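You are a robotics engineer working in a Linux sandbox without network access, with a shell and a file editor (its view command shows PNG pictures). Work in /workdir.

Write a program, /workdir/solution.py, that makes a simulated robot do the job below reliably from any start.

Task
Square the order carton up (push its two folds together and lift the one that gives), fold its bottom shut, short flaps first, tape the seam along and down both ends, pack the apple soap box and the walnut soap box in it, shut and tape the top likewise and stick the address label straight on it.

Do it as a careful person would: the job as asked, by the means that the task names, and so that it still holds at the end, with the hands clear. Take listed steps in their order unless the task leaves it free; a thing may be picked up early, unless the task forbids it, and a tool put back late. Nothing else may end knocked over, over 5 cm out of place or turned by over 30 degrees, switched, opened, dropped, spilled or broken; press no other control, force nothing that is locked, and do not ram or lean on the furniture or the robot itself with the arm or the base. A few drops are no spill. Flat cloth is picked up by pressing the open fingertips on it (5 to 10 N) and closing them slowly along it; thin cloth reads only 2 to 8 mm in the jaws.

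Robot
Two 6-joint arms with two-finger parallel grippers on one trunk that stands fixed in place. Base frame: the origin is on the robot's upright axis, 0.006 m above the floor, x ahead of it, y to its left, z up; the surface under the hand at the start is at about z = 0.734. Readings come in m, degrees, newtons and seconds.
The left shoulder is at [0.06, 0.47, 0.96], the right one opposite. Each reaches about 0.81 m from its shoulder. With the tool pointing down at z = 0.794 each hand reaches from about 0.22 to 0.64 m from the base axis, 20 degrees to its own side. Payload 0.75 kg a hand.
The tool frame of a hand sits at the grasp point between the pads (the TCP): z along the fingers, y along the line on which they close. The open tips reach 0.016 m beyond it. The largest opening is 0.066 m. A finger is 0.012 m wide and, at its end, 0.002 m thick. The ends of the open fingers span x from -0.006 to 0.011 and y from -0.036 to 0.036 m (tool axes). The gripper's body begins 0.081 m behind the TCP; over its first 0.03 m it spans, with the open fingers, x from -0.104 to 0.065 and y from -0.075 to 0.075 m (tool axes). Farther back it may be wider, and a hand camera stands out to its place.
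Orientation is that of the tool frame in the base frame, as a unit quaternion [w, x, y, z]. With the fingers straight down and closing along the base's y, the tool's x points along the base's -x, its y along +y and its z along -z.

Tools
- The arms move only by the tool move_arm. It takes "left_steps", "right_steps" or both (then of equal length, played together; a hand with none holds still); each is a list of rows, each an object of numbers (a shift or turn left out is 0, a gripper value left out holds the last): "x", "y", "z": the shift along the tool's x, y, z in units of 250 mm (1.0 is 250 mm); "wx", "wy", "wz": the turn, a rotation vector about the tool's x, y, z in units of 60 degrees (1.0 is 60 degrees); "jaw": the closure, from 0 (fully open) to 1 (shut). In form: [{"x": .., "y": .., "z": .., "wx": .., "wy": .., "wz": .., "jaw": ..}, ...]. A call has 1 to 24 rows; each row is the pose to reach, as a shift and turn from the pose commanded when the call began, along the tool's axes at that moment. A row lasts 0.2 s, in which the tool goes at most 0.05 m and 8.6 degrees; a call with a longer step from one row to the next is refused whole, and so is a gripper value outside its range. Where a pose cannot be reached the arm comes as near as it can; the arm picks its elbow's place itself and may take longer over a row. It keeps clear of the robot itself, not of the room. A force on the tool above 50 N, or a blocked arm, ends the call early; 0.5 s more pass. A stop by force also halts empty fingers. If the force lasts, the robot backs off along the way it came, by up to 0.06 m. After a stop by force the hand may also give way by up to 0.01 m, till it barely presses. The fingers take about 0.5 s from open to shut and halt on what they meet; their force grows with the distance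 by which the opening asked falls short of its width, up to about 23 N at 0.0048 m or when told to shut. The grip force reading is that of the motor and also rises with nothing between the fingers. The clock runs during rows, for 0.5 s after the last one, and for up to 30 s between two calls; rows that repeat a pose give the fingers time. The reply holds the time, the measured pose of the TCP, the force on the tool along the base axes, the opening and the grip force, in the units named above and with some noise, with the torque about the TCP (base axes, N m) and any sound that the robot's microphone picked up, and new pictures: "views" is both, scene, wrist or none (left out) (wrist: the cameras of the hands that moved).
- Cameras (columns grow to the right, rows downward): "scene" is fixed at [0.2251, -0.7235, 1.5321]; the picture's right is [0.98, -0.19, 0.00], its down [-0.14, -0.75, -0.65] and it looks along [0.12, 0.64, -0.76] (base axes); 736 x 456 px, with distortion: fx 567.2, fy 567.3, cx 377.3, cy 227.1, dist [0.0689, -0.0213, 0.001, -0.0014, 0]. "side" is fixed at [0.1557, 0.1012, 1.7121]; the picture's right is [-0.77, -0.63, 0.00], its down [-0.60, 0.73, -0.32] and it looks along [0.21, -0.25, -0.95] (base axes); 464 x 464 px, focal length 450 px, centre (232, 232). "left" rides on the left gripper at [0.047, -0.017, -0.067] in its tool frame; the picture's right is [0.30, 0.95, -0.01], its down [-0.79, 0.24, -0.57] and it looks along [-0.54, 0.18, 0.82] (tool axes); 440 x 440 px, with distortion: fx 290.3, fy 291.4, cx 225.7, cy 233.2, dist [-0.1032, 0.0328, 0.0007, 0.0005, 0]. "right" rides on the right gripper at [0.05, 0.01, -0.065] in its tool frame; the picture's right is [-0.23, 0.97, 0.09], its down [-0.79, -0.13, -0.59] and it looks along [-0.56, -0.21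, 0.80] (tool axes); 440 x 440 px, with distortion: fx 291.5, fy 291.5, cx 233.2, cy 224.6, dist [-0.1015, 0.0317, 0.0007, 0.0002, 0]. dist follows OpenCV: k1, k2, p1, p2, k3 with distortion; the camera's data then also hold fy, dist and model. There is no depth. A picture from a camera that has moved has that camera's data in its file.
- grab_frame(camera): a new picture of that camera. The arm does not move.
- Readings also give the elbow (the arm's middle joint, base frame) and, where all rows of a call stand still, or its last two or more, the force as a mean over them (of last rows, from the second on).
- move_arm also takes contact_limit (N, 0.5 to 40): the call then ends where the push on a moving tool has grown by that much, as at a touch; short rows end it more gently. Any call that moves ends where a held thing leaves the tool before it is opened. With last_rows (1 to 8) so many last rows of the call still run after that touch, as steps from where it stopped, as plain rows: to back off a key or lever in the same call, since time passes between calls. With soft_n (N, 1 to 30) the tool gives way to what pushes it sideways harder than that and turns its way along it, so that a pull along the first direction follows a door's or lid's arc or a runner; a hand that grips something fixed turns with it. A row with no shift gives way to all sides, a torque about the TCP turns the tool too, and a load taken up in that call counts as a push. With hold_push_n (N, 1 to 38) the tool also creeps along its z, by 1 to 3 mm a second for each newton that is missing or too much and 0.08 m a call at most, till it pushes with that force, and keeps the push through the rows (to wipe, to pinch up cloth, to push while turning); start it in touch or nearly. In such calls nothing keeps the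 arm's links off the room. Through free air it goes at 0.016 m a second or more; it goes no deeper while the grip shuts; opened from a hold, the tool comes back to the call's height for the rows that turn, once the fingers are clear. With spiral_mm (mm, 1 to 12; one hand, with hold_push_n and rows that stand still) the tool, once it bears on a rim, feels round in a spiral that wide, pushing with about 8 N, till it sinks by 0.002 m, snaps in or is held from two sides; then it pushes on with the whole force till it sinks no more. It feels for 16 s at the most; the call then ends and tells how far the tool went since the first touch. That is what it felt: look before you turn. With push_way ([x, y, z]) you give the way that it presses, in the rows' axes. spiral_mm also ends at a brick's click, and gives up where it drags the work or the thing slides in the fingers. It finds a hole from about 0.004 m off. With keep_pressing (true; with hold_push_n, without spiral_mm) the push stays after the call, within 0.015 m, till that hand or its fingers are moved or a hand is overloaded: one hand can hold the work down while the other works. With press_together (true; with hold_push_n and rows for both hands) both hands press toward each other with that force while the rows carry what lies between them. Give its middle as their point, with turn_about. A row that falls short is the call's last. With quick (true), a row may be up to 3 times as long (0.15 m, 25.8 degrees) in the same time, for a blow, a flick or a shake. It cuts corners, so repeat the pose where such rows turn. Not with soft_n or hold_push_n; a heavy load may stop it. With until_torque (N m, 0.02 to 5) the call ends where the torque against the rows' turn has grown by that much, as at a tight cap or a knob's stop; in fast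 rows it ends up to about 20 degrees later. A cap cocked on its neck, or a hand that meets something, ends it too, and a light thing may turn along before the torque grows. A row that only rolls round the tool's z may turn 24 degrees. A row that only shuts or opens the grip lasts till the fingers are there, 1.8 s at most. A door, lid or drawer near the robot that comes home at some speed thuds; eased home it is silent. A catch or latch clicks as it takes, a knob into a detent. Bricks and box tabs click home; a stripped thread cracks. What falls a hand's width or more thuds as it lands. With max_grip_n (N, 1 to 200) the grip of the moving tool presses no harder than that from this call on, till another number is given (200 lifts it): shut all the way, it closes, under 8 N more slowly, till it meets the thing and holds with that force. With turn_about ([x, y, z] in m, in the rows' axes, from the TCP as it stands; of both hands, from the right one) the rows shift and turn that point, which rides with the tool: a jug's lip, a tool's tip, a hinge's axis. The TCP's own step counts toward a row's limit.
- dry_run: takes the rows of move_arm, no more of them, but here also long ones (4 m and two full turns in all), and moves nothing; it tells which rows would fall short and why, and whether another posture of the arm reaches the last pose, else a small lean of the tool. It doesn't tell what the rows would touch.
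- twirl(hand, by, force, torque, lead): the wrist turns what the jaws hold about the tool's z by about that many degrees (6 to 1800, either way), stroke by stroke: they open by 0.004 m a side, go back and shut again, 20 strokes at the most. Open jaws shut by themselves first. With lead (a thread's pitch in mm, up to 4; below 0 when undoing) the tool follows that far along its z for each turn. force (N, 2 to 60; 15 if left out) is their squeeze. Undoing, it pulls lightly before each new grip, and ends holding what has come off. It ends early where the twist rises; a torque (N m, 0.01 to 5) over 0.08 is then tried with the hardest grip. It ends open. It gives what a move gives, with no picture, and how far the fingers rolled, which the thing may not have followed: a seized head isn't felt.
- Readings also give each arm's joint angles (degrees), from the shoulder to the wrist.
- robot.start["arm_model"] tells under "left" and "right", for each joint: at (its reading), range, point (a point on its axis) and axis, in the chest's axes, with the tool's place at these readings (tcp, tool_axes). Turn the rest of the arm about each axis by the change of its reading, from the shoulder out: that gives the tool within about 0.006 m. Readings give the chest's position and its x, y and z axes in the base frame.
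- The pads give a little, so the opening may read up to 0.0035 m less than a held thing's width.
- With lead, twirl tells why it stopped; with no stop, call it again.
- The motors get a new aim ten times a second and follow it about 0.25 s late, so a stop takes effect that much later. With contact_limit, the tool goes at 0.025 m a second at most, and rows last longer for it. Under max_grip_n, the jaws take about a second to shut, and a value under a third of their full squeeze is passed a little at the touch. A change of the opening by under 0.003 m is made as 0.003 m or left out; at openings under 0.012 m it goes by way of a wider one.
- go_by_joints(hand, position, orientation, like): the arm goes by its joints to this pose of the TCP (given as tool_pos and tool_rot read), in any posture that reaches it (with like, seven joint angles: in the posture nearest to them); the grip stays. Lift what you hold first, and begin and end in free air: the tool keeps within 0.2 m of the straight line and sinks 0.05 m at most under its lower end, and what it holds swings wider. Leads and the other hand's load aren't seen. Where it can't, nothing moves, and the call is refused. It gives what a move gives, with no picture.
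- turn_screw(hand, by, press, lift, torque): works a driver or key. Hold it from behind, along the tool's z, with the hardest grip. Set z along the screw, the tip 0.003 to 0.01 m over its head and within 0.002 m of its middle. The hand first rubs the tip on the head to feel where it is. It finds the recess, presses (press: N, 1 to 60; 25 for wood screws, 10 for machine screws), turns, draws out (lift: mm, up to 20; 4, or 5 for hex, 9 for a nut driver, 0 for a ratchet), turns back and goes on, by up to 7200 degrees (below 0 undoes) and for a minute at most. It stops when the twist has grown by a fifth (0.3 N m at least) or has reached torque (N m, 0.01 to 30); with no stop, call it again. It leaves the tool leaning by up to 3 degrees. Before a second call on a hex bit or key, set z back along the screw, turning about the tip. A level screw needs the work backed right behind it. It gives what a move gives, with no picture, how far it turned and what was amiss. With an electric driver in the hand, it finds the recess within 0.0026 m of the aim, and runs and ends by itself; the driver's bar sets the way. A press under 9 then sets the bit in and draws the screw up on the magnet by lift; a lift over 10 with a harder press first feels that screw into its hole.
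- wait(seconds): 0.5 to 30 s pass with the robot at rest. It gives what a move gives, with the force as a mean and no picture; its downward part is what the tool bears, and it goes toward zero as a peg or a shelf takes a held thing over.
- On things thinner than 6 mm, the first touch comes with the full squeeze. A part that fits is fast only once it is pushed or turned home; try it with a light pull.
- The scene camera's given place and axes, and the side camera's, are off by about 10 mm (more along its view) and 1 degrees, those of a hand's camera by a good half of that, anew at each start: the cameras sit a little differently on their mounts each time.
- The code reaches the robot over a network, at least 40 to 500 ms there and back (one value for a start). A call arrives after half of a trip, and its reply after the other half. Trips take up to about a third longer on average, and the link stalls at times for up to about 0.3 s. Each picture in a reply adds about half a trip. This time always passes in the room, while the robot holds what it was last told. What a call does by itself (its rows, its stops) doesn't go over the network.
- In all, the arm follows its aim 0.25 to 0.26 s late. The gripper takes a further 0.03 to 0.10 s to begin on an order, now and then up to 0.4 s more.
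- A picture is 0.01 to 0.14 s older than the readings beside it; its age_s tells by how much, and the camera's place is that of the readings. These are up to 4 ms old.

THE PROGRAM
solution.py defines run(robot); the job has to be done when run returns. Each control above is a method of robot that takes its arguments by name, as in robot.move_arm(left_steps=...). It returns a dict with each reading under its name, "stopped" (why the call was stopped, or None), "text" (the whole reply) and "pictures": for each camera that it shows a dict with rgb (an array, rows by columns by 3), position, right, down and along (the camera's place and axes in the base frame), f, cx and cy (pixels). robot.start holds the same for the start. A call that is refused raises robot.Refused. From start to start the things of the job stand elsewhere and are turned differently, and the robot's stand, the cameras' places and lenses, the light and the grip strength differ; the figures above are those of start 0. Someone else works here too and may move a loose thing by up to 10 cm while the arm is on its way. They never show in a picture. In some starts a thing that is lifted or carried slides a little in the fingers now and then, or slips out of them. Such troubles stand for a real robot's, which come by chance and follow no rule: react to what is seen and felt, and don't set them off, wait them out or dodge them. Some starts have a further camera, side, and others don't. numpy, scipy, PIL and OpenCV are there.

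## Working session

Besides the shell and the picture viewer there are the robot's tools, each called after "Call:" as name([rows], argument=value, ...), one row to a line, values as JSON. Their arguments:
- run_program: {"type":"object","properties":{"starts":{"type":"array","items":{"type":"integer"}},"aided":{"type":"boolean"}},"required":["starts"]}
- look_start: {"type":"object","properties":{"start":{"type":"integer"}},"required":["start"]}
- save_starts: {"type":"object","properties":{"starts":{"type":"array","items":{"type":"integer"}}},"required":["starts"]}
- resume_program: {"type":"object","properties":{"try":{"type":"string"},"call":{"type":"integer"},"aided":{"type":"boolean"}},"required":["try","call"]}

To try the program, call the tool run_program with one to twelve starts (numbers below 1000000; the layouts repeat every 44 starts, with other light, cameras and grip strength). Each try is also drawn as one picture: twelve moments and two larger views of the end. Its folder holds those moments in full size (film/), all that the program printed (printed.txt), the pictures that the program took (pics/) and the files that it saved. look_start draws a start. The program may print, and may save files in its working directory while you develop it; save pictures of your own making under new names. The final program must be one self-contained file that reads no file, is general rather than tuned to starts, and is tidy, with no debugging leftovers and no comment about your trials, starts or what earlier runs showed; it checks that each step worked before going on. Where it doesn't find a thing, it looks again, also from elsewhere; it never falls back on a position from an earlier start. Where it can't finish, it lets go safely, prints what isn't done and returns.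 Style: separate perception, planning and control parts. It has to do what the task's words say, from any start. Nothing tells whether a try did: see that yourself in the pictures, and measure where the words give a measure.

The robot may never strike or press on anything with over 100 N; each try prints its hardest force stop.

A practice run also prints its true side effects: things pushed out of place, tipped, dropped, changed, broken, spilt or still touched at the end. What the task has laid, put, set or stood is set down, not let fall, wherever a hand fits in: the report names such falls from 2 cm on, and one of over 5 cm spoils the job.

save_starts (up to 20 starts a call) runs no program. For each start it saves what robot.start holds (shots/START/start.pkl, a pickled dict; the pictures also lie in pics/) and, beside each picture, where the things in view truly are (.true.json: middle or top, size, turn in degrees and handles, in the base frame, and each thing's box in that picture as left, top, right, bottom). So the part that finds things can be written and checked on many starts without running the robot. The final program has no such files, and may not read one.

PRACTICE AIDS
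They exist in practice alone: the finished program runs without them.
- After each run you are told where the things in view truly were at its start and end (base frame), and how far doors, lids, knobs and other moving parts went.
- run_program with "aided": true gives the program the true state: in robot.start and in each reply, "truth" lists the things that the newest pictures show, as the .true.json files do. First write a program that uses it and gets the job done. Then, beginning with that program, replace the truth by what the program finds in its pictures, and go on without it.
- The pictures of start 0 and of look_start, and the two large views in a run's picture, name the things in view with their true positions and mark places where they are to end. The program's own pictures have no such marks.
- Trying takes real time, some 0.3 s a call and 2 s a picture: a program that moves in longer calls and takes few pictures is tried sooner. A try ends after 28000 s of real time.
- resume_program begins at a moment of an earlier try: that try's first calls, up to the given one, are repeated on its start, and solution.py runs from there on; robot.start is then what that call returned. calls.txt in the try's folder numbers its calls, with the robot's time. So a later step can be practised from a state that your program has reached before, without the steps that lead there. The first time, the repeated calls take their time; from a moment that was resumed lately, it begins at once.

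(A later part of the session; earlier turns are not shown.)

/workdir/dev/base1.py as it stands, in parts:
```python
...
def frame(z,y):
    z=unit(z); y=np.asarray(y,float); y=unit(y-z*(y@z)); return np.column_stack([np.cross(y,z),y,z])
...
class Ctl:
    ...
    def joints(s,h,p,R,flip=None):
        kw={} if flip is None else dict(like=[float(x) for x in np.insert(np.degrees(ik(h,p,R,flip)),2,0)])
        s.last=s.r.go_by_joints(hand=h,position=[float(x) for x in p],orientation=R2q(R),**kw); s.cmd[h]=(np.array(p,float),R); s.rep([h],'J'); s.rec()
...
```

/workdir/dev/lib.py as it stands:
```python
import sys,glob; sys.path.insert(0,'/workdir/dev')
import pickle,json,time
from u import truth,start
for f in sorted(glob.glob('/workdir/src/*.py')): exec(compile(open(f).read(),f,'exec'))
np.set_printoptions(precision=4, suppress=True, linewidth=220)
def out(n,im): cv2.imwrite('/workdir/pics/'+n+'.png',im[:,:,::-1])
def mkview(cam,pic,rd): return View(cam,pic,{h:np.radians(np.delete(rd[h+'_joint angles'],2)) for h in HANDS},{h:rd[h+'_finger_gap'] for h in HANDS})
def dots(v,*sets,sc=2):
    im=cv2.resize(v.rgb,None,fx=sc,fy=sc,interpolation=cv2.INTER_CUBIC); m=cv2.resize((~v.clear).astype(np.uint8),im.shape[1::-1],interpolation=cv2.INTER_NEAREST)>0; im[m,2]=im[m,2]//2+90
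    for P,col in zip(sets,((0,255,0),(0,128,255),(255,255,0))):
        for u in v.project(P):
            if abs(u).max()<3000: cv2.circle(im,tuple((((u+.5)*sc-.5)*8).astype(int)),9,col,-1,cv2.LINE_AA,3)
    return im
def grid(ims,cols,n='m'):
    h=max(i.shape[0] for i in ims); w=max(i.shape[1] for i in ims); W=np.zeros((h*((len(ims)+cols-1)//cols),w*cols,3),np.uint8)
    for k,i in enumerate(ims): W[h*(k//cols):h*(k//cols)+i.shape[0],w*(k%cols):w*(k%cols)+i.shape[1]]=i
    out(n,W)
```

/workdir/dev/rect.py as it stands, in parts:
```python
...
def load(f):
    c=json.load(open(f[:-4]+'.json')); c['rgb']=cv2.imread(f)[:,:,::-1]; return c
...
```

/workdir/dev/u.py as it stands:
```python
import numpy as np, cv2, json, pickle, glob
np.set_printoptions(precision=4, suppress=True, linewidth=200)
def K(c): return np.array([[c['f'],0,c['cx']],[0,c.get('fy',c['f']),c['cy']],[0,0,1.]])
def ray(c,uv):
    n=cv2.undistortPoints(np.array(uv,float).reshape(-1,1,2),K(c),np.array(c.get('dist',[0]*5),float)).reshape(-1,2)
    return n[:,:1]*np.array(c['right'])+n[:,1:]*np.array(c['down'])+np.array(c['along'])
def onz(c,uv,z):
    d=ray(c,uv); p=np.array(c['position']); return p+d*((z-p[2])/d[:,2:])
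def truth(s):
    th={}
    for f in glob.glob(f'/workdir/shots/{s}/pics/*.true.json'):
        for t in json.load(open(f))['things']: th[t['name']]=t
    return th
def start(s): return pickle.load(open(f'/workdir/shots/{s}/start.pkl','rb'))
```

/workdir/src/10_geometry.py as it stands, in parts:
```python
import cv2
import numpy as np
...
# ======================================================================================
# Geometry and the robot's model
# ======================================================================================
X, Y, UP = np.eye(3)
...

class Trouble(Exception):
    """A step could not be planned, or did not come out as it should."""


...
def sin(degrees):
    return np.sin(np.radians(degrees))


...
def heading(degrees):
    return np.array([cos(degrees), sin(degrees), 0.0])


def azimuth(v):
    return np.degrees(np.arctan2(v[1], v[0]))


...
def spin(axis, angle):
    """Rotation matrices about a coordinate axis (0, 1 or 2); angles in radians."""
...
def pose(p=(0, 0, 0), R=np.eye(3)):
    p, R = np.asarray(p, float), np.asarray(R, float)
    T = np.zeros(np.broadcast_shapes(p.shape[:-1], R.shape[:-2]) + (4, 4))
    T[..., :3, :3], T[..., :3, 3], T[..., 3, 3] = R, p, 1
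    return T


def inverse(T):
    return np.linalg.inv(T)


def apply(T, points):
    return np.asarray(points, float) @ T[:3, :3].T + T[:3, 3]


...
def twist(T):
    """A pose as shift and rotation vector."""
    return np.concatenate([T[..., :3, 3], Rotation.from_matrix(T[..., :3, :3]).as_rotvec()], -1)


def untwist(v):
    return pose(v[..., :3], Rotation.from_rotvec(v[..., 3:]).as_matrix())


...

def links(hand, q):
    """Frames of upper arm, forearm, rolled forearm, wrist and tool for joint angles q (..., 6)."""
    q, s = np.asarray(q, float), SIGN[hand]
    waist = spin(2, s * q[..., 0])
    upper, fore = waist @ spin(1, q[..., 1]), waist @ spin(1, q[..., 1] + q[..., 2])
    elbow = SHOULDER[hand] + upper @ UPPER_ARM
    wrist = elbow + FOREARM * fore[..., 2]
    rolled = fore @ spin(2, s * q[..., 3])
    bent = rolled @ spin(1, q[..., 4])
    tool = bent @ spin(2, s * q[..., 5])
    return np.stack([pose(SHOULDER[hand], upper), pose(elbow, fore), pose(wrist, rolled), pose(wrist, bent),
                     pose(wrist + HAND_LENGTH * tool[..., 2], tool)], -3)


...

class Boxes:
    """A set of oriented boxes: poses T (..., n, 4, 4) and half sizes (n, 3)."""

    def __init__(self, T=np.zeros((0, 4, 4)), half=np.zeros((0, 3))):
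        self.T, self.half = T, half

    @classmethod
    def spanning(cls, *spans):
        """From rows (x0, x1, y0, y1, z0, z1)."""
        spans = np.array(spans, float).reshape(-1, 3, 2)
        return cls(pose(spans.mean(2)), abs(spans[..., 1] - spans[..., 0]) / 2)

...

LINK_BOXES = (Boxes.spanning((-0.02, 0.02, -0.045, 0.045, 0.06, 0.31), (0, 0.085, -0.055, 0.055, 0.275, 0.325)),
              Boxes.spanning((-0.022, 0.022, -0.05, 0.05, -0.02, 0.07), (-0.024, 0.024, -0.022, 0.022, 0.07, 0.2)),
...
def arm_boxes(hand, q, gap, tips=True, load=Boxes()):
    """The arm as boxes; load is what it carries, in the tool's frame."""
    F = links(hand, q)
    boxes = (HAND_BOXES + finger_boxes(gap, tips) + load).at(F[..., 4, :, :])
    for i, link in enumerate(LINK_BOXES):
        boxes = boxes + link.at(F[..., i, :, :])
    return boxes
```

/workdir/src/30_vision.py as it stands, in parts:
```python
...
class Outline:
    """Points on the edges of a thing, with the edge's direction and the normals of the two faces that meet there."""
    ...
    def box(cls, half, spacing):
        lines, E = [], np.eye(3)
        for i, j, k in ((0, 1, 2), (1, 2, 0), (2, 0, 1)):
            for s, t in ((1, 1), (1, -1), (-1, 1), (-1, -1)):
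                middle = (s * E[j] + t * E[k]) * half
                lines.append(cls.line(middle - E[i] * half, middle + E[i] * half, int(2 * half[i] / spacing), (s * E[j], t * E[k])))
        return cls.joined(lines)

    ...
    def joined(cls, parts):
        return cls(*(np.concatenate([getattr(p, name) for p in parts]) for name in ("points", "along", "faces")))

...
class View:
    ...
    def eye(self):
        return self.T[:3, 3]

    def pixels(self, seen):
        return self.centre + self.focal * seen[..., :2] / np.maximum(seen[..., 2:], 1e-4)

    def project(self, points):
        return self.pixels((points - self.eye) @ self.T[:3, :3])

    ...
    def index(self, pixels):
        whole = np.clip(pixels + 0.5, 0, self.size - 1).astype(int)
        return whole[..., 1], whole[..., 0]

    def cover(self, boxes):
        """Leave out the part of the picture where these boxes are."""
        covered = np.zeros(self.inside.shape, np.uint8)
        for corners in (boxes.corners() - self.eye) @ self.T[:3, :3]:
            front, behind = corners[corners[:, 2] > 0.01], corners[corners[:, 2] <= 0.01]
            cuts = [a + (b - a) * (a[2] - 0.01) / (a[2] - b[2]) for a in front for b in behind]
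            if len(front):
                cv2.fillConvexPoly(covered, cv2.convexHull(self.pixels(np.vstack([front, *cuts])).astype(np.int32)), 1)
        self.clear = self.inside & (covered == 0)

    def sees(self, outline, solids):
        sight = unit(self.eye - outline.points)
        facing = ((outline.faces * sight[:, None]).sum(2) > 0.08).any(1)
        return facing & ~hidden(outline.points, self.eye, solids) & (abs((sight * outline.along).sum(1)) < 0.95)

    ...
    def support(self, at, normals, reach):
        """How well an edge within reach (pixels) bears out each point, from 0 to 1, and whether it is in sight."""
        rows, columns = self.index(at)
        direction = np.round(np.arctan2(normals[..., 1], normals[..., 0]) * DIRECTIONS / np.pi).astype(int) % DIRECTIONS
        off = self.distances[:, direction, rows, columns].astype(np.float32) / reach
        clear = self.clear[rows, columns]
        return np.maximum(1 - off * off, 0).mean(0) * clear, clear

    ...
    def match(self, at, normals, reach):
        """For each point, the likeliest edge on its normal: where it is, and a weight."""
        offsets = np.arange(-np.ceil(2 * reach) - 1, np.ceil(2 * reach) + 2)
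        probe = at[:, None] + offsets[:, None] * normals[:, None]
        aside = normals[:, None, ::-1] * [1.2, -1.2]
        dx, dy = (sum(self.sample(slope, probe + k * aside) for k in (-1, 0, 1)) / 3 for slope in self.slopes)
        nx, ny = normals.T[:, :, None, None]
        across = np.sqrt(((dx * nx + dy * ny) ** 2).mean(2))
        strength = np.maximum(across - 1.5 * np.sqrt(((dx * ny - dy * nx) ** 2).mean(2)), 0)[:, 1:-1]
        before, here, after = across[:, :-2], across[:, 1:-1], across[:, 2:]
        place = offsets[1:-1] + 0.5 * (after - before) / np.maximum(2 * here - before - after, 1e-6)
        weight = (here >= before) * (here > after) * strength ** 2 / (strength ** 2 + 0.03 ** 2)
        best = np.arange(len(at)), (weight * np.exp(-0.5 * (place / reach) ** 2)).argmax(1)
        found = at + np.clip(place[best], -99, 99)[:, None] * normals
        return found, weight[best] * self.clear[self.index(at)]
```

View /workdir/pics/m.png

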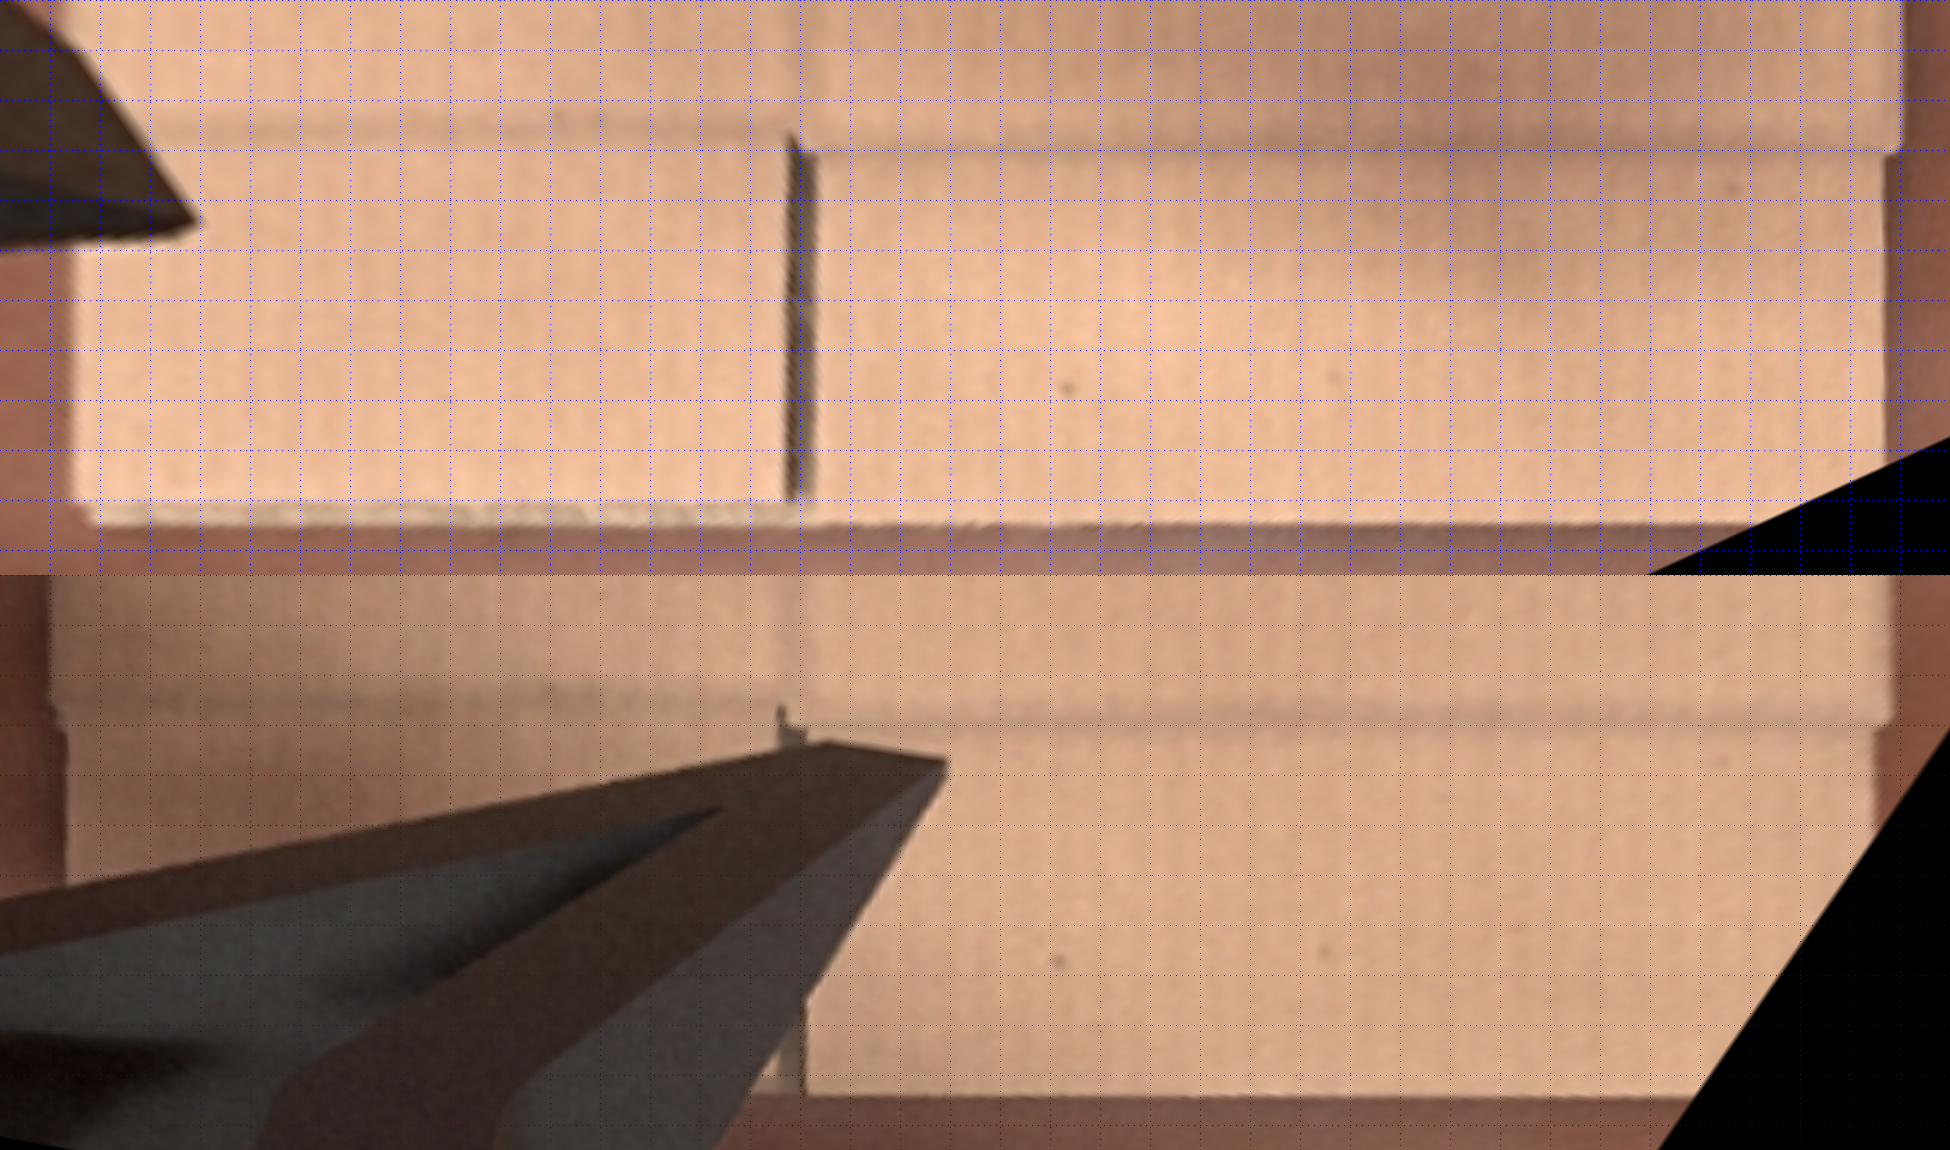

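```bash
cd /workdir && python3 - <<'E'
s=open('src/10_geometry.py').read()
a=s.index('def links('); b=s.index('class Boxes'); c=s.index('LINK_BOXES =')
geo=s[:a]+s[b:c]
a=geo.index('HANDS = '); b=geo.index('class Trouble')
geo=(geo[:a]+'\n\n'+geo[b:]).replace("Geometry and the robot's model","Geometry").rstrip()+'\n'
open('src/10_geometry.py','w').write(geo)
E
cat > src/20_robot.py <<'E'


# ======================================================================================
# The robot's model
# ======================================================================================

HANDS = ("left", "right")
OTHER = {"left": "right", "right": "left"}
LIMITS = np.radians([[-175, 175], [-104, 70], [2, 178], [-175, 175], [-105, 126], [-175, 175]])
STIFFNESS = np.array([68.0, 220, 200, 30, 50, 6])  # N m / rad
UPPER_ARM, FOREARM, HAND_LENGTH = np.array([0.06, 0, 0.3]), 0.3, 0.2
TIP = 0.0145  # how far the fingertips reach beyond the TCP
OPEN = 0.066

LINK_BOXES = (Boxes.spanning((-0.02, 0.02, -0.045, 0.045, 0.08, 0.31), (0, 0.085, -0.055, 0.055, 0.275, 0.325)),
              Boxes.spanning((-0.022, 0.022, -0.05, 0.05, -0.02, 0.07), (-0.022, 0.022, -0.022, 0.022, 0.07, 0.2)),
              Boxes.spanning((-0.038, 0.02, -0.032, 0.032, -0.1, 0.018)),
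              Boxes.spanning((-0.038, 0.02, -0.026, 0.026, 0, 0.07)))
HAND_BOXES = Boxes.spanning((-0.037, 0.017, -0.018, 0.018, -0.145, -0.1),  # motor
                            (-0.017, 0.024, -0.075, 0.075, -0.107, -0.081),  # rail
                            (-0.114, -0.062, -0.022, 0.022, -0.145, -0.1),  # block on the back
                            (-0.07, -0.03, -0.015, 0.015, -0.143, -0.12),  # its bracket
                            (0.024, 0.065, -0.028, 0.028, -0.09, -0.055))  # camera
STAND = Boxes.spanning((-0.3, 0.195, -0.58, 0.58, 0.795, 0.835), (-0.3, -0.17, -0.05, 0.05, 0.83, 1.7),
                       (-0.05, 0.125, 0.405, 0.535, 0.83, 0.96), (-0.05, 0.125, -0.535, -0.405, 0.83, 0.96))


def finger_boxes(gap, tips=True):
    parts = [(0.03, 0.01, 0.036, -0.081, -0.04), (0.023, 0.006, 0.025, -0.04, -0.022),
             (0.016, 0.003, 0.016, -0.022, -0.004), (0.009, 0, 0.006, -0.004, TIP)]
    return Boxes.spanning(*[(-wide, wide, s * (gap / 2 + inner), s * (gap / 2 + outer), z0, z1)
                            for wide, inner, outer, z0, z1 in parts[:4 if tips else 2] for s in (-1, 1)])


def finger_wedges(gap):
    """The corners of a snug hull round each finger, in the tool's frame."""
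    return np.array([[(x * wide + 0.0015, s * (gap / 2 + y), z) for wide, ys, z in
                      ((0.0055, (-0.002, 0.005), TIP + 0.003), (0.036, (0.005, 0.04), -0.055)) for x in (-1, 1) for y in ys]
                     for s in (-1, 1)])


class Arm:
    """Kinematics of one arm in terms of its joint readings, corrected by what calibration has found."""

    def __init__(self, hand):
        self.hand, self.sign = hand, 1 if hand == "right" else -1
        self.shoulder = np.array([0.06, -0.47 * self.sign, 0.96])
        self.base, self.offsets = pose(self.shoulder), np.zeros(6)

    def links(self, q):
        """Frames of upper arm, forearm, rolled forearm, wrist and tool for joint readings q (..., 6)."""
        q = q + self.offsets
        waist = spin(2, self.sign * q[..., 0])
        upper, fore = waist @ spin(1, q[..., 1]), waist @ spin(1, q[..., 1] + q[..., 2])
        elbow = upper @ UPPER_ARM
        wrist = elbow + FOREARM * fore[..., 2]
        rolled = fore @ spin(2, self.sign * q[..., 3])
        bent = rolled @ spin(1, q[..., 4])
        tool = bent @ spin(2, self.sign * q[..., 5])
        places = np.stack([0 * elbow, elbow, wrist, wrist, wrist + HAND_LENGTH * tool[..., 2]], -2)
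        return self.base @ pose(places, np.stack([upper, fore, rolled, bent, tool], -3))

    def forward(self, q):
        return self.links(q)[..., 4, :, :]

    def backward(self, T, flipped=False):
        """Joint readings for tool poses T (..., 4, 4), with the wrist bent one way or the other; NaN out of reach."""
        T = inverse(self.base) @ T
        s, g, R = self.sign, -1 if flipped else 1, T[..., :3, :3]
        d = T[..., :3, 3] - HAND_LENGTH * R[..., 2]
        waist, out, upper = np.arctan2(d[..., 1], d[..., 0]), np.hypot(d[..., 0], d[..., 1]), np.linalg.norm(UPPER_ARM)
        c = (out ** 2 + d[..., 2] ** 2 - upper ** 2 - FOREARM ** 2) / (2 * upper * FOREARM)
        elbow = np.arccos(np.where(abs(c) <= 1, c, np.nan))
        slope = np.arctan2(out, d[..., 2]) - np.arctan2(FOREARM * np.sin(elbow), upper + FOREARM * c)
        shoulder = slope - np.arctan2(UPPER_ARM[0], UPPER_ARM[2])
        M = np.swapaxes(spin(2, waist) @ spin(1, slope + elbow), -1, -2) @ R
        wrist = (s * np.arctan2(g * M[..., 1, 2], g * M[..., 0, 2]), g * np.arccos(np.clip(M[..., 2, 2], -1, 1)),
                 s * np.arctan2(g * M[..., 2, 1], -g * M[..., 2, 0]))
        return np.stack([s * waist, shoulder, slope + elbow - shoulder, *wrist], -1) - self.offsets

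    def give(self, q, force, at=(0, 0, TIP)):
        """How far the soft joints give under a force (base axes) on a point of the tool."""
        F = self.links(q)
        point = F[..., 4, :3, :] @ [*at, 1]
        directions = np.stack([np.broadcast_to(self.sign * UP, point.shape), F[..., 0, :3, 1], F[..., 0, :3, 1],
                               self.sign * F[..., 1, :3, 2], F[..., 2, :3, 1], self.sign * F[..., 4, :3, 2]], -2)
        levers = point[..., None, :] - F[..., :3, 3][..., [0, 0, 1, 2, 2, 2], :]
        return (np.cross(levers, np.asarray(force, float)[..., None, :]) * directions).sum(-1) / STIFFNESS

    def boxes(self, q, gap, tips=True, load=Boxes()):
        """The arm as boxes; load is what it carries, in the tool's frame."""
        F = self.links(q)
        boxes = (HAND_BOXES + finger_boxes(gap, tips) + load).at(F[..., 4, :, :])
        for i, link in enumerate(LINK_BOXES):
            boxes = boxes + link.at(F[..., i, :, :])
        return boxes
E
python3 - <<'E'
s=open('/workdir/src/30_vision.py').read()
s=s.replace('''    def cover(self, boxes):
        """Leave out the part of the picture where these boxes are."""
        covered = np.zeros(self.inside.shape, np.uint8)
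        for corners in (boxes.corners() - self.eye) @ self.T[:3, :3]:''','''    def cover(self, hulls):
        """Leave out the parts of the picture that these convex bodies (given by their corners) fill."""
        covered = np.zeros(self.inside.shape, np.uint8)
        for corners in (hulls - self.eye) @ self.T[:3, :3]:''')
s=s.replace('''        found = at + np.clip(place[best], -99, 99)[:, None] * normals
        return found, weight[best] * self.clear[self.index(at)]
''','''        found = at + np.clip(place[best], -99, 99)[:, None] * normals
        return found, weight[best] * self.clear[self.index(at)] * ~claimed(at, normals, found)


def claimed(at, normals, found):
    """Which found edges lie clearly nearer to another, parallel line of the outline than to the one that sought them."""
    tangents = normals[:, ::-1] * [1, -1]
    across = abs(found @ normals.T - (at * normals).sum(1))
    along = abs(found @ tangents.T - (at * tangents).sum(1))
    return ((abs(normals @ normals.T) > 0.98) & (along < 7) & (across < np.diag(across)[:, None] - 0.6)).any(1)


def settle(arrange, x, views, reaches, steady=0.25):
    """Fit parameters to the edges in the views, by Gauss-Newton steps with fresh matches and a narrowing search.

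    x is scaled so that its prior is a unit normal distribution. arrange(x) gives an outline, the boxes that may hide
    it and the pose of each view's camera. Each camera may besides be turned a little, by about steady degrees.
    """
    turns = np.zeros((len(views), 3))

    def seen(x):
        outline, solids, cameras = arrange(x)
        return outline, solids, np.array(cameras) @ pose(R=Rotation.from_rotvec(np.radians(steady) * turns).as_matrix())

    for reach in reaches:
        outline, solids, cameras = seen(x)
        nudged = [seen(x + nudge) for nudge in 1e-4 * np.eye(len(x))]
        normal, gradient = np.eye(len(x) + turns.size), np.concatenate([x, turns.ravel()])
        for k, view in enumerate(views):
            view.T = cameras[k]
            shown = np.nonzero(view.sees(outline, solids) & view.clear[view.index(view.project(outline.points))])[0]
            if not len(shown):
                continue
            at, normals = view.normals(outline[shown])
            found, weight = view.match(at, normals, reach)
            local = (outline.points[shown] - view.eye) @ view.T[:3, :3]
            moved = [(o.points[shown] - T[k, :3, 3]) @ T[k, :3, :3] for o, _, T in nudged]
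            moved += [local - 1e-4 * np.radians(steady) * np.cross(axis, local) for axis in np.eye(3)]
            J = ((view.pixels(np.array(moved)) - at) * normals).sum(2) / 1e-4
            miss = ((at - found) * normals).sum(1)
            weight = weight / (1 + (miss / (0.8 * reach)) ** 2) ** 2
            columns = np.r_[:len(x), len(x) + 3 * k:len(x) + 3 * k + 3]
            normal[np.ix_(columns, columns)] += (J * weight) @ J.T
            gradient[columns] += J @ (weight * miss)
        step = np.linalg.solve(normal, gradient)
        x, turns = x - step[:len(x)], turns - step[len(x):].reshape(-1, 3)
    for view, camera in zip(views, arrange(x)[2]):
        view.T = camera
    return x
''')
open('/workdir/src/30_vision.py','w').write(s)
E
cat > src/40_things.py <<'E'


# ======================================================================================
# Perception: models of the things
# ======================================================================================

class Thing:
    """A thing on the table: x, y and yaw tell where, table how high the table is."""

    local_outline, local_solids = None, None

    def __init__(self, x, y, yaw, table):
        self.x, self.y, self.yaw, self.table = x, y, yaw, table

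    def changed(self, **values):
        other = copy.copy(self)
        vars(other).update(values)
        return other

    @property
    def place(self):
        return np.array([self.x, self.y, self.table])

    @property
    def T(self):
        return pose(self.place, spin(2, np.radians(self.yaw)))

    def outline(self):
        return self.local_outline.at(self.T)

    def solids(self):
        return self.local_solids.at(self.T)


LENGTH, WIDTH, HEIGHT, FLAP, CARD = 0.22, 0.15, 0.101, 0.075, 0.004
HINGES = np.array([HEIGHT / 2, HEIGHT / 2 - CARD] * 2)
WALLS = np.array([LENGTH, WIDTH] * 2)
PANELS = np.array([(w / 2, CARD / 2, h) for w, h in zip(WALLS, HINGES)] + [(w / 2 - 0.003, CARD / 2, FLAP / 2) for w in WALLS] * 2)


class Carton(Thing):
    """The carton, standing. Its own x runs along the seam and its z up.

    Walls 0 to 3 face -y, +x, +y and -x. corner is the angle between walls (90 when square), flap0 to flap3 tell how
    far the upper flaps are folded in, and below how far the lower ones are (0, or 90 when shut).
    """

    edges = [Outline.box(half, 0.0105) for half in PANELS]
    local_outline = Outline.joined(edges)
    panel_of = np.repeat(np.arange(12), [len(e.points) for e in edges])
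    corner, below, flap0, flap1, flap2, flap3 = 90.0, 0.0, 0.0, 0.0, 0.0, 0.0

    @property
    def flaps(self):
        return np.array([self.flap0, self.flap1, self.flap2, self.flap3])

    @property
    def middle(self):
        """The frame in the middle of the four walls."""
        return self.T @ pose((HEIGHT / 2 + (CARD / 2 if self.below else FLAP)) * UP)

    def walls(self):
        """Frames in the middle of the walls, with y inward."""
        side, turned = WIDTH / 2 * heading(self.corner), np.radians([0, self.corner, 180, 180 + self.corner])
        return self.middle @ pose([-side, LENGTH / 2 * X, side, -LENGTH / 2 * X], spin(2, turned)) @ pose(-CARD / 2 * Y)

    def hinges(self):
        """Frames in the middle of the upper flaps' creases, with x along them and y inward."""
        return self.walls() @ pose(np.outer(HINGES, UP))

    def solids(self):
        walls = self.walls()
        upper = walls @ pose(np.outer(HINGES, UP), spin(0, -np.radians(self.flaps))) @ pose(FLAP / 2 * UP)
        lower = walls @ pose(np.outer(-HINGES, UP), spin(0, np.radians(self.below))) @ pose(-FLAP / 2 * UP)
        return Boxes(np.concatenate([walls, upper, lower]), PANELS)

    def outline(self):
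        T, local = self.solids().T[self.panel_of], self.local_outline
        R = np.swapaxes(T[:, :3, :3], 1, 2)
        return Outline((local.points[:, None] @ R)[:, 0] + T[:, :3, 3], (local.along[:, None] @ R)[:, 0], local.faces @ R)


class LyingCarton(Carton):
    """The carton lying on wall 0, flat or opened up. x and y tell where that wall's middle is, and yaw points to the
    fold that lifts. Its "upper" flaps are the bottom's."""

    corner = 2.0

    @property
    def middle(self):
        return self.T @ pose(CARD * UP, spin(0, np.pi / 2)) @ pose(WIDTH / 2 * heading(self.corner))
E
sed -i 's/^import cv2$/import copy\n\nimport cv2/' src/10_geometry.py; head -8 src/10_geometry.py
```

```text
import copy

import cv2
import numpy as np
from scipy import ndimage
from scipy.spatial.transform import Rotation

# ======================================================================================
```

```bash
cd /workdir/dev && cat > cal3.py <<'E'
from lib import *
from cal0 import cartonpose
def aim(v,thing,span):
    O=thing.outline(); O=O[v.sees(O,thing.solids())][::2]; at,n=v.normals(O); seen=(O.points-v.eye)@v.T[:3,:3]; r=np.radians(np.arange(-span,span+.1,1))
    W=np.stack(np.meshgrid(r,r,r[::2]),-1).reshape(-1,3); Rs=Rotation.from_rotvec(W).as_matrix(); sc,cl=v.support(v.pixels(seen@Rs),n,7); return Rs[(sc-.3*cl).sum(1).argmax()]
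class GArm(Arm):
    E=None
    def forward(s,q):
        if s.E is None: return Arm.forward(s,q)
        q=q+s.offsets; E=s.E; P=lambda a,v:pose(R=spin(a,v))
        return s.base@P(2,s.sign*q[:,0])@E[0]@P(1,q[:,1])@pose(UPPER_ARM)@E[1]@P(1,q[:,2])@pose(.3*UP)@E[2]@P(2,s.sign*q[:,3])@E[3]@P(1,q[:,4])@E[4]@P(2,s.sign*q[:,5])@pose(.2*UP)
def grav(a,q): return a.give(q,-6.5*UP,(-.015,0,-.11))*STIFFNESS
sig=dict(base=np.r_[[.006]*3,[.012]*3],off=np.radians([1.2,1.2,1.2,4,2.5,4]),mount=np.r_[.005,.005,.008,[.008]*3],link=np.tile(np.r_[[.002]*3,[.008]*3],5),sag=np.array([0,.004,.006,.03,.03,.1]),play=np.full(6,.005),dirn=np.full(6,.005),gain=np.full(6,.01))
from scipy.optimize import least_squares
ims=[]
for s in(3,5,7):
    L=pickle.load(open(f'/workdir/runs/041_start{s}/log.pkl','rb')); C,D=pickle.load(open(f'/tmp/cal{s}.pkl','rb')); box=LyingCarton(C[0,3],C[1,3],azimuth(C[:,0]),C[2,3]); O,S=box.outline(),box.solids()
    for h in HANDS:
        Ls=[e for e in L if 'Q' in e and e['cam']==h]; V=[mkview(h,e['pic'],e['read']) for e in Ls]; Q=np.array([v.joints[h] for v in V]); a=GArm(h); M=inverse(a.forward(Q))@np.array([v.given for v in V]); g=grav(a,Q); dn=np.sign([e['Q'][-1]-e['Q'][-2] for e in Ls])
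        if s==3: print('mount spread',twist(M).std(0))
        M=inverse(pose(Ls[0]['read'][h+'_tool_pos'],Rotation.from_quat(np.roll(Ls[0]['read'][h+'_tool_rot'],-1)).as_matrix()))@V[0].given if 0 else M
        for v in V: v.cover(apply(a.forward(v.joints[h]),finger_wedges(OPEN)))
        def un(x):
            o={k:np.zeros(len(v)) for k,v in sig.items()}; i=0
            for u in use: o[u]=x[i:i+len(sig[u])]*sig[u]; i+=len(sig[u])
            return o
        def arrange(x):
            o=un(x); a.base=pose(a.shoulder)@untwist(o['base']); a.offsets=o['off']; a.E=untwist(o['link'].reshape(5,6))
            return O,S,a.forward(Q+o['sag']*g+o['play']*np.tanh(g/.02)+o['dirn']*dn+o['gain']*Q)@M@untwist(o['mount'])
        use=['base','off','mount']; Tt=np.array([d['T'] for d in D if d['h']==h])
        x0=least_squares(lambda x:np.r_[(twist(inverse(Tt)@arrange(x)[2])/np.r_[[.003]*3,[.01]*3]).ravel(),x],np.zeros(18),loss='soft_l1').x; x0=settle(arrange,x0,V,(3,2,2,1.5,1,1))
        for ex in([],['link'],['sag'],['play'],['dirn'],['gain']):
            use=['base','off','mount']+ex; x=np.r_[x0,np.zeros(sum(len(sig[u]) for u in ex))]; x=settle(arrange,x,V,(1.5,1,1,1,1),.15); rs=[]
            for v in V:
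                o=O[v.sees(O,S)]; at,n=v.normals(o); m,w=v.match(at,n,1.5); rs.append(abs(((at-m)*n).sum(1))[w>.3])
            rs=np.concatenate(rs); print(s,h[0],ex,len(rs),'mean px %.2f'%rs.mean(),*[(un(x)[u]*([1e3]*3+[57.3]*3 if u in('base','mount') else 57.3)).round(1) for u in (ex or use) if u!='link'])
            if not ex:
                Mt=M[0]@untwist(un(x)['mount']); e=[e for e in L if e['cam']==h][-2]; v=mkview(h,e['pic'],e['read']); v.T=Mt; gp=v.gaps[h]/2
                u=v.project(np.array([0,0,.012])).astype(int)*3; ims.append(cv2.copyMakeBorder(dots(v,np.array([[x_,y_,z_] for x_ in(-.005,0,.005) for y_ in(-gp,gp) for z_ in(TIP,)]),sc=3),0,0,0,0,0)[u[1]-150:u[1]+150,u[0]-320:u[0]+320])
grid(ims,3)
E
time python3 cal3.py
```

```text
mount spread [0.0005 0.0003 0.0003 0.0015 0.0016 0.0011]
3 l [] 2691 mean px 0.74 [ 3.5  2.9 -2.6 -0.1  0.6  0.2] [-0.7 -1.2  0.2  2.6  1.3  3.2] [ 5.6 -4.1 -2.8  0.3 -0.1 -0.2]
3 l ['link'] 2680 mean px 0.68
3 l ['sag'] 2680 mean px 0.73 [ 0.  -0.1 -0.  -0.5 -0.4  0.3]
3 l ['play'] 2678 mean px 0.74 [ 0.  -0.1  0.  -0.1 -0.   0.1]
3 l ['dirn'] 2747 mean px 0.74 [-0.  -0.1 -0.1 -0.  -0.1 -0. ]
3 l ['gain'] 2695 mean px 0.71 [-0.3 -0.5 -0.3 -0.  -0.2 -0. ]
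mount spread [0.0004 0.0004 0.0003 0.0021 0.0027 0.0012]
3 r [] 2898 mean px 0.79 [ 0.5 -4.1 -0.2  0.2 -0.4 -0.3] [-0.9  0.4  0.1  3.9 -0.4 -3.2] [-3.5  3.5 -5.3  0.3  0.2  0.1]
3 r ['link'] 2908 mean px 0.77
3 r ['sag'] 2893 mean px 0.79 [ 0.   0.  -0.1 -0.  -0.1 -0.2]
3 r ['play'] 2910 mean px 0.79 [ 0.  0.  0. -0.  0. -0.]
3 r ['dirn'] 2887 mean px 0.79 [-0.   0.1 -0.  -0.  -0.   0. ]
3 r ['gain'] 2863 mean px 0.78 [-0.   0.1 -0.  -0.   0.1 -0. ]
5 l [] 2080 mean px 0.54 [ 0.4 -6.9 -5.   0.5 -0.3 -0.3] [ 0.8 -0.6  0.5 -5.3  1.1  6.4] [ 5.4 -2.6 -6.1  0.   0.7  0.5]
5 l ['link'] 2113 mean px 0.52
5 l ['sag'] 2079 mean px 0.52 [ 0.  -0.   0.1  0.4  0.3 -0.2]
5 l ['play'] 2084 mean px 0.54 [ 0. -0.  0.  0.  0.  0.]
5 l ['dirn'] 2092 mean px 0.52 [-0. -0. -0. -0. -0.  0.]
5 l ['gain'] 2072 mean px 0.50 [-0.2 -0.3 -0.3 -0.1 -0.2  0. ]
5 r [] 2511 mean px 0.69 [ 2.4  2.5 -1.  -0.1  0.4  0.3] [ 1.   0.1 -0.3 -3.6  0.3  0.8] [-1.6 -2.5  5.8 -0.3  0.4  0.3]
5 r ['link'] 2530 mean px 0.66
5 r ['sag'] 2494 mean px 0.68 [ 0.   0.1  0.1 -0.2 -0.4 -1.4]
5 r ['play'] 2501 mean px 0.69 [ 0.   0.  -0.   0.   0.  -0.1]
5 r ['dirn'] 2493 mean px 0.66 [-0.   0.1 -0.   0.  -0.   0. ]
5 r ['gain'] 2553 mean px 0.66 [-0.   0.  -0.2 -0.1  0.1  0. ]
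7 l [] 2237 mean px 0.62 [-15.   -1.2  -1.4   0.1   0.5   0.1] [-0.3 -0.2 -0.4 -0.1 -3.3  2.5] [-1.6 -2.4  1.6  0.  -0.  -0.1]
7 l ['link'] 2231 mean px 0.54
7 l ['sag'] 2242 mean px 0.60 [ 0.  -0.  -0.2  0.2  0.1  2.7]
7 l ['play'] 2249 mean px 0.61 [ 0.  -0.  -0.  -0.  -0.   0.1]
7 l ['dirn'] 2240 mean px 0.62 [-0.  0.  0. -0.  0. -0.]
7 l ['gain'] 2258 mean px 0.63 [-0.2 -0.2 -0.2  0.  -0.1  0. ]
7 r [] 2689 mean px 0.84 [ 6.8  3.5 -0.  -0.2  0.3  0.4] [ 1.2  0.2 -0.1 -4.8  1.3 -1.1] [ 1.3 -5.2 -9.5  0.5  0.4  0.3]
7 r ['link'] 2721 mean px 0.78
7 r ['sag'] 2696 mean px 0.82 [ 0.   0.1  0.1 -0.1 -0.6 -0.4]
7 r ['play'] 2686 mean px 0.81 [ 0.   0.  -0.  -0.1 -0.1 -0.1]
7 r ['dirn'] 2679 mean px 0.83 [-0.  0. -0. -0. -0.  0.]
7 r ['gain'] 2717 mean px 0.83 [-0.1 -0.1 -0.3 -0.1  0.   0. ]
real	0m14.217s
user	0m16.542s
sys	0m0.357s
```

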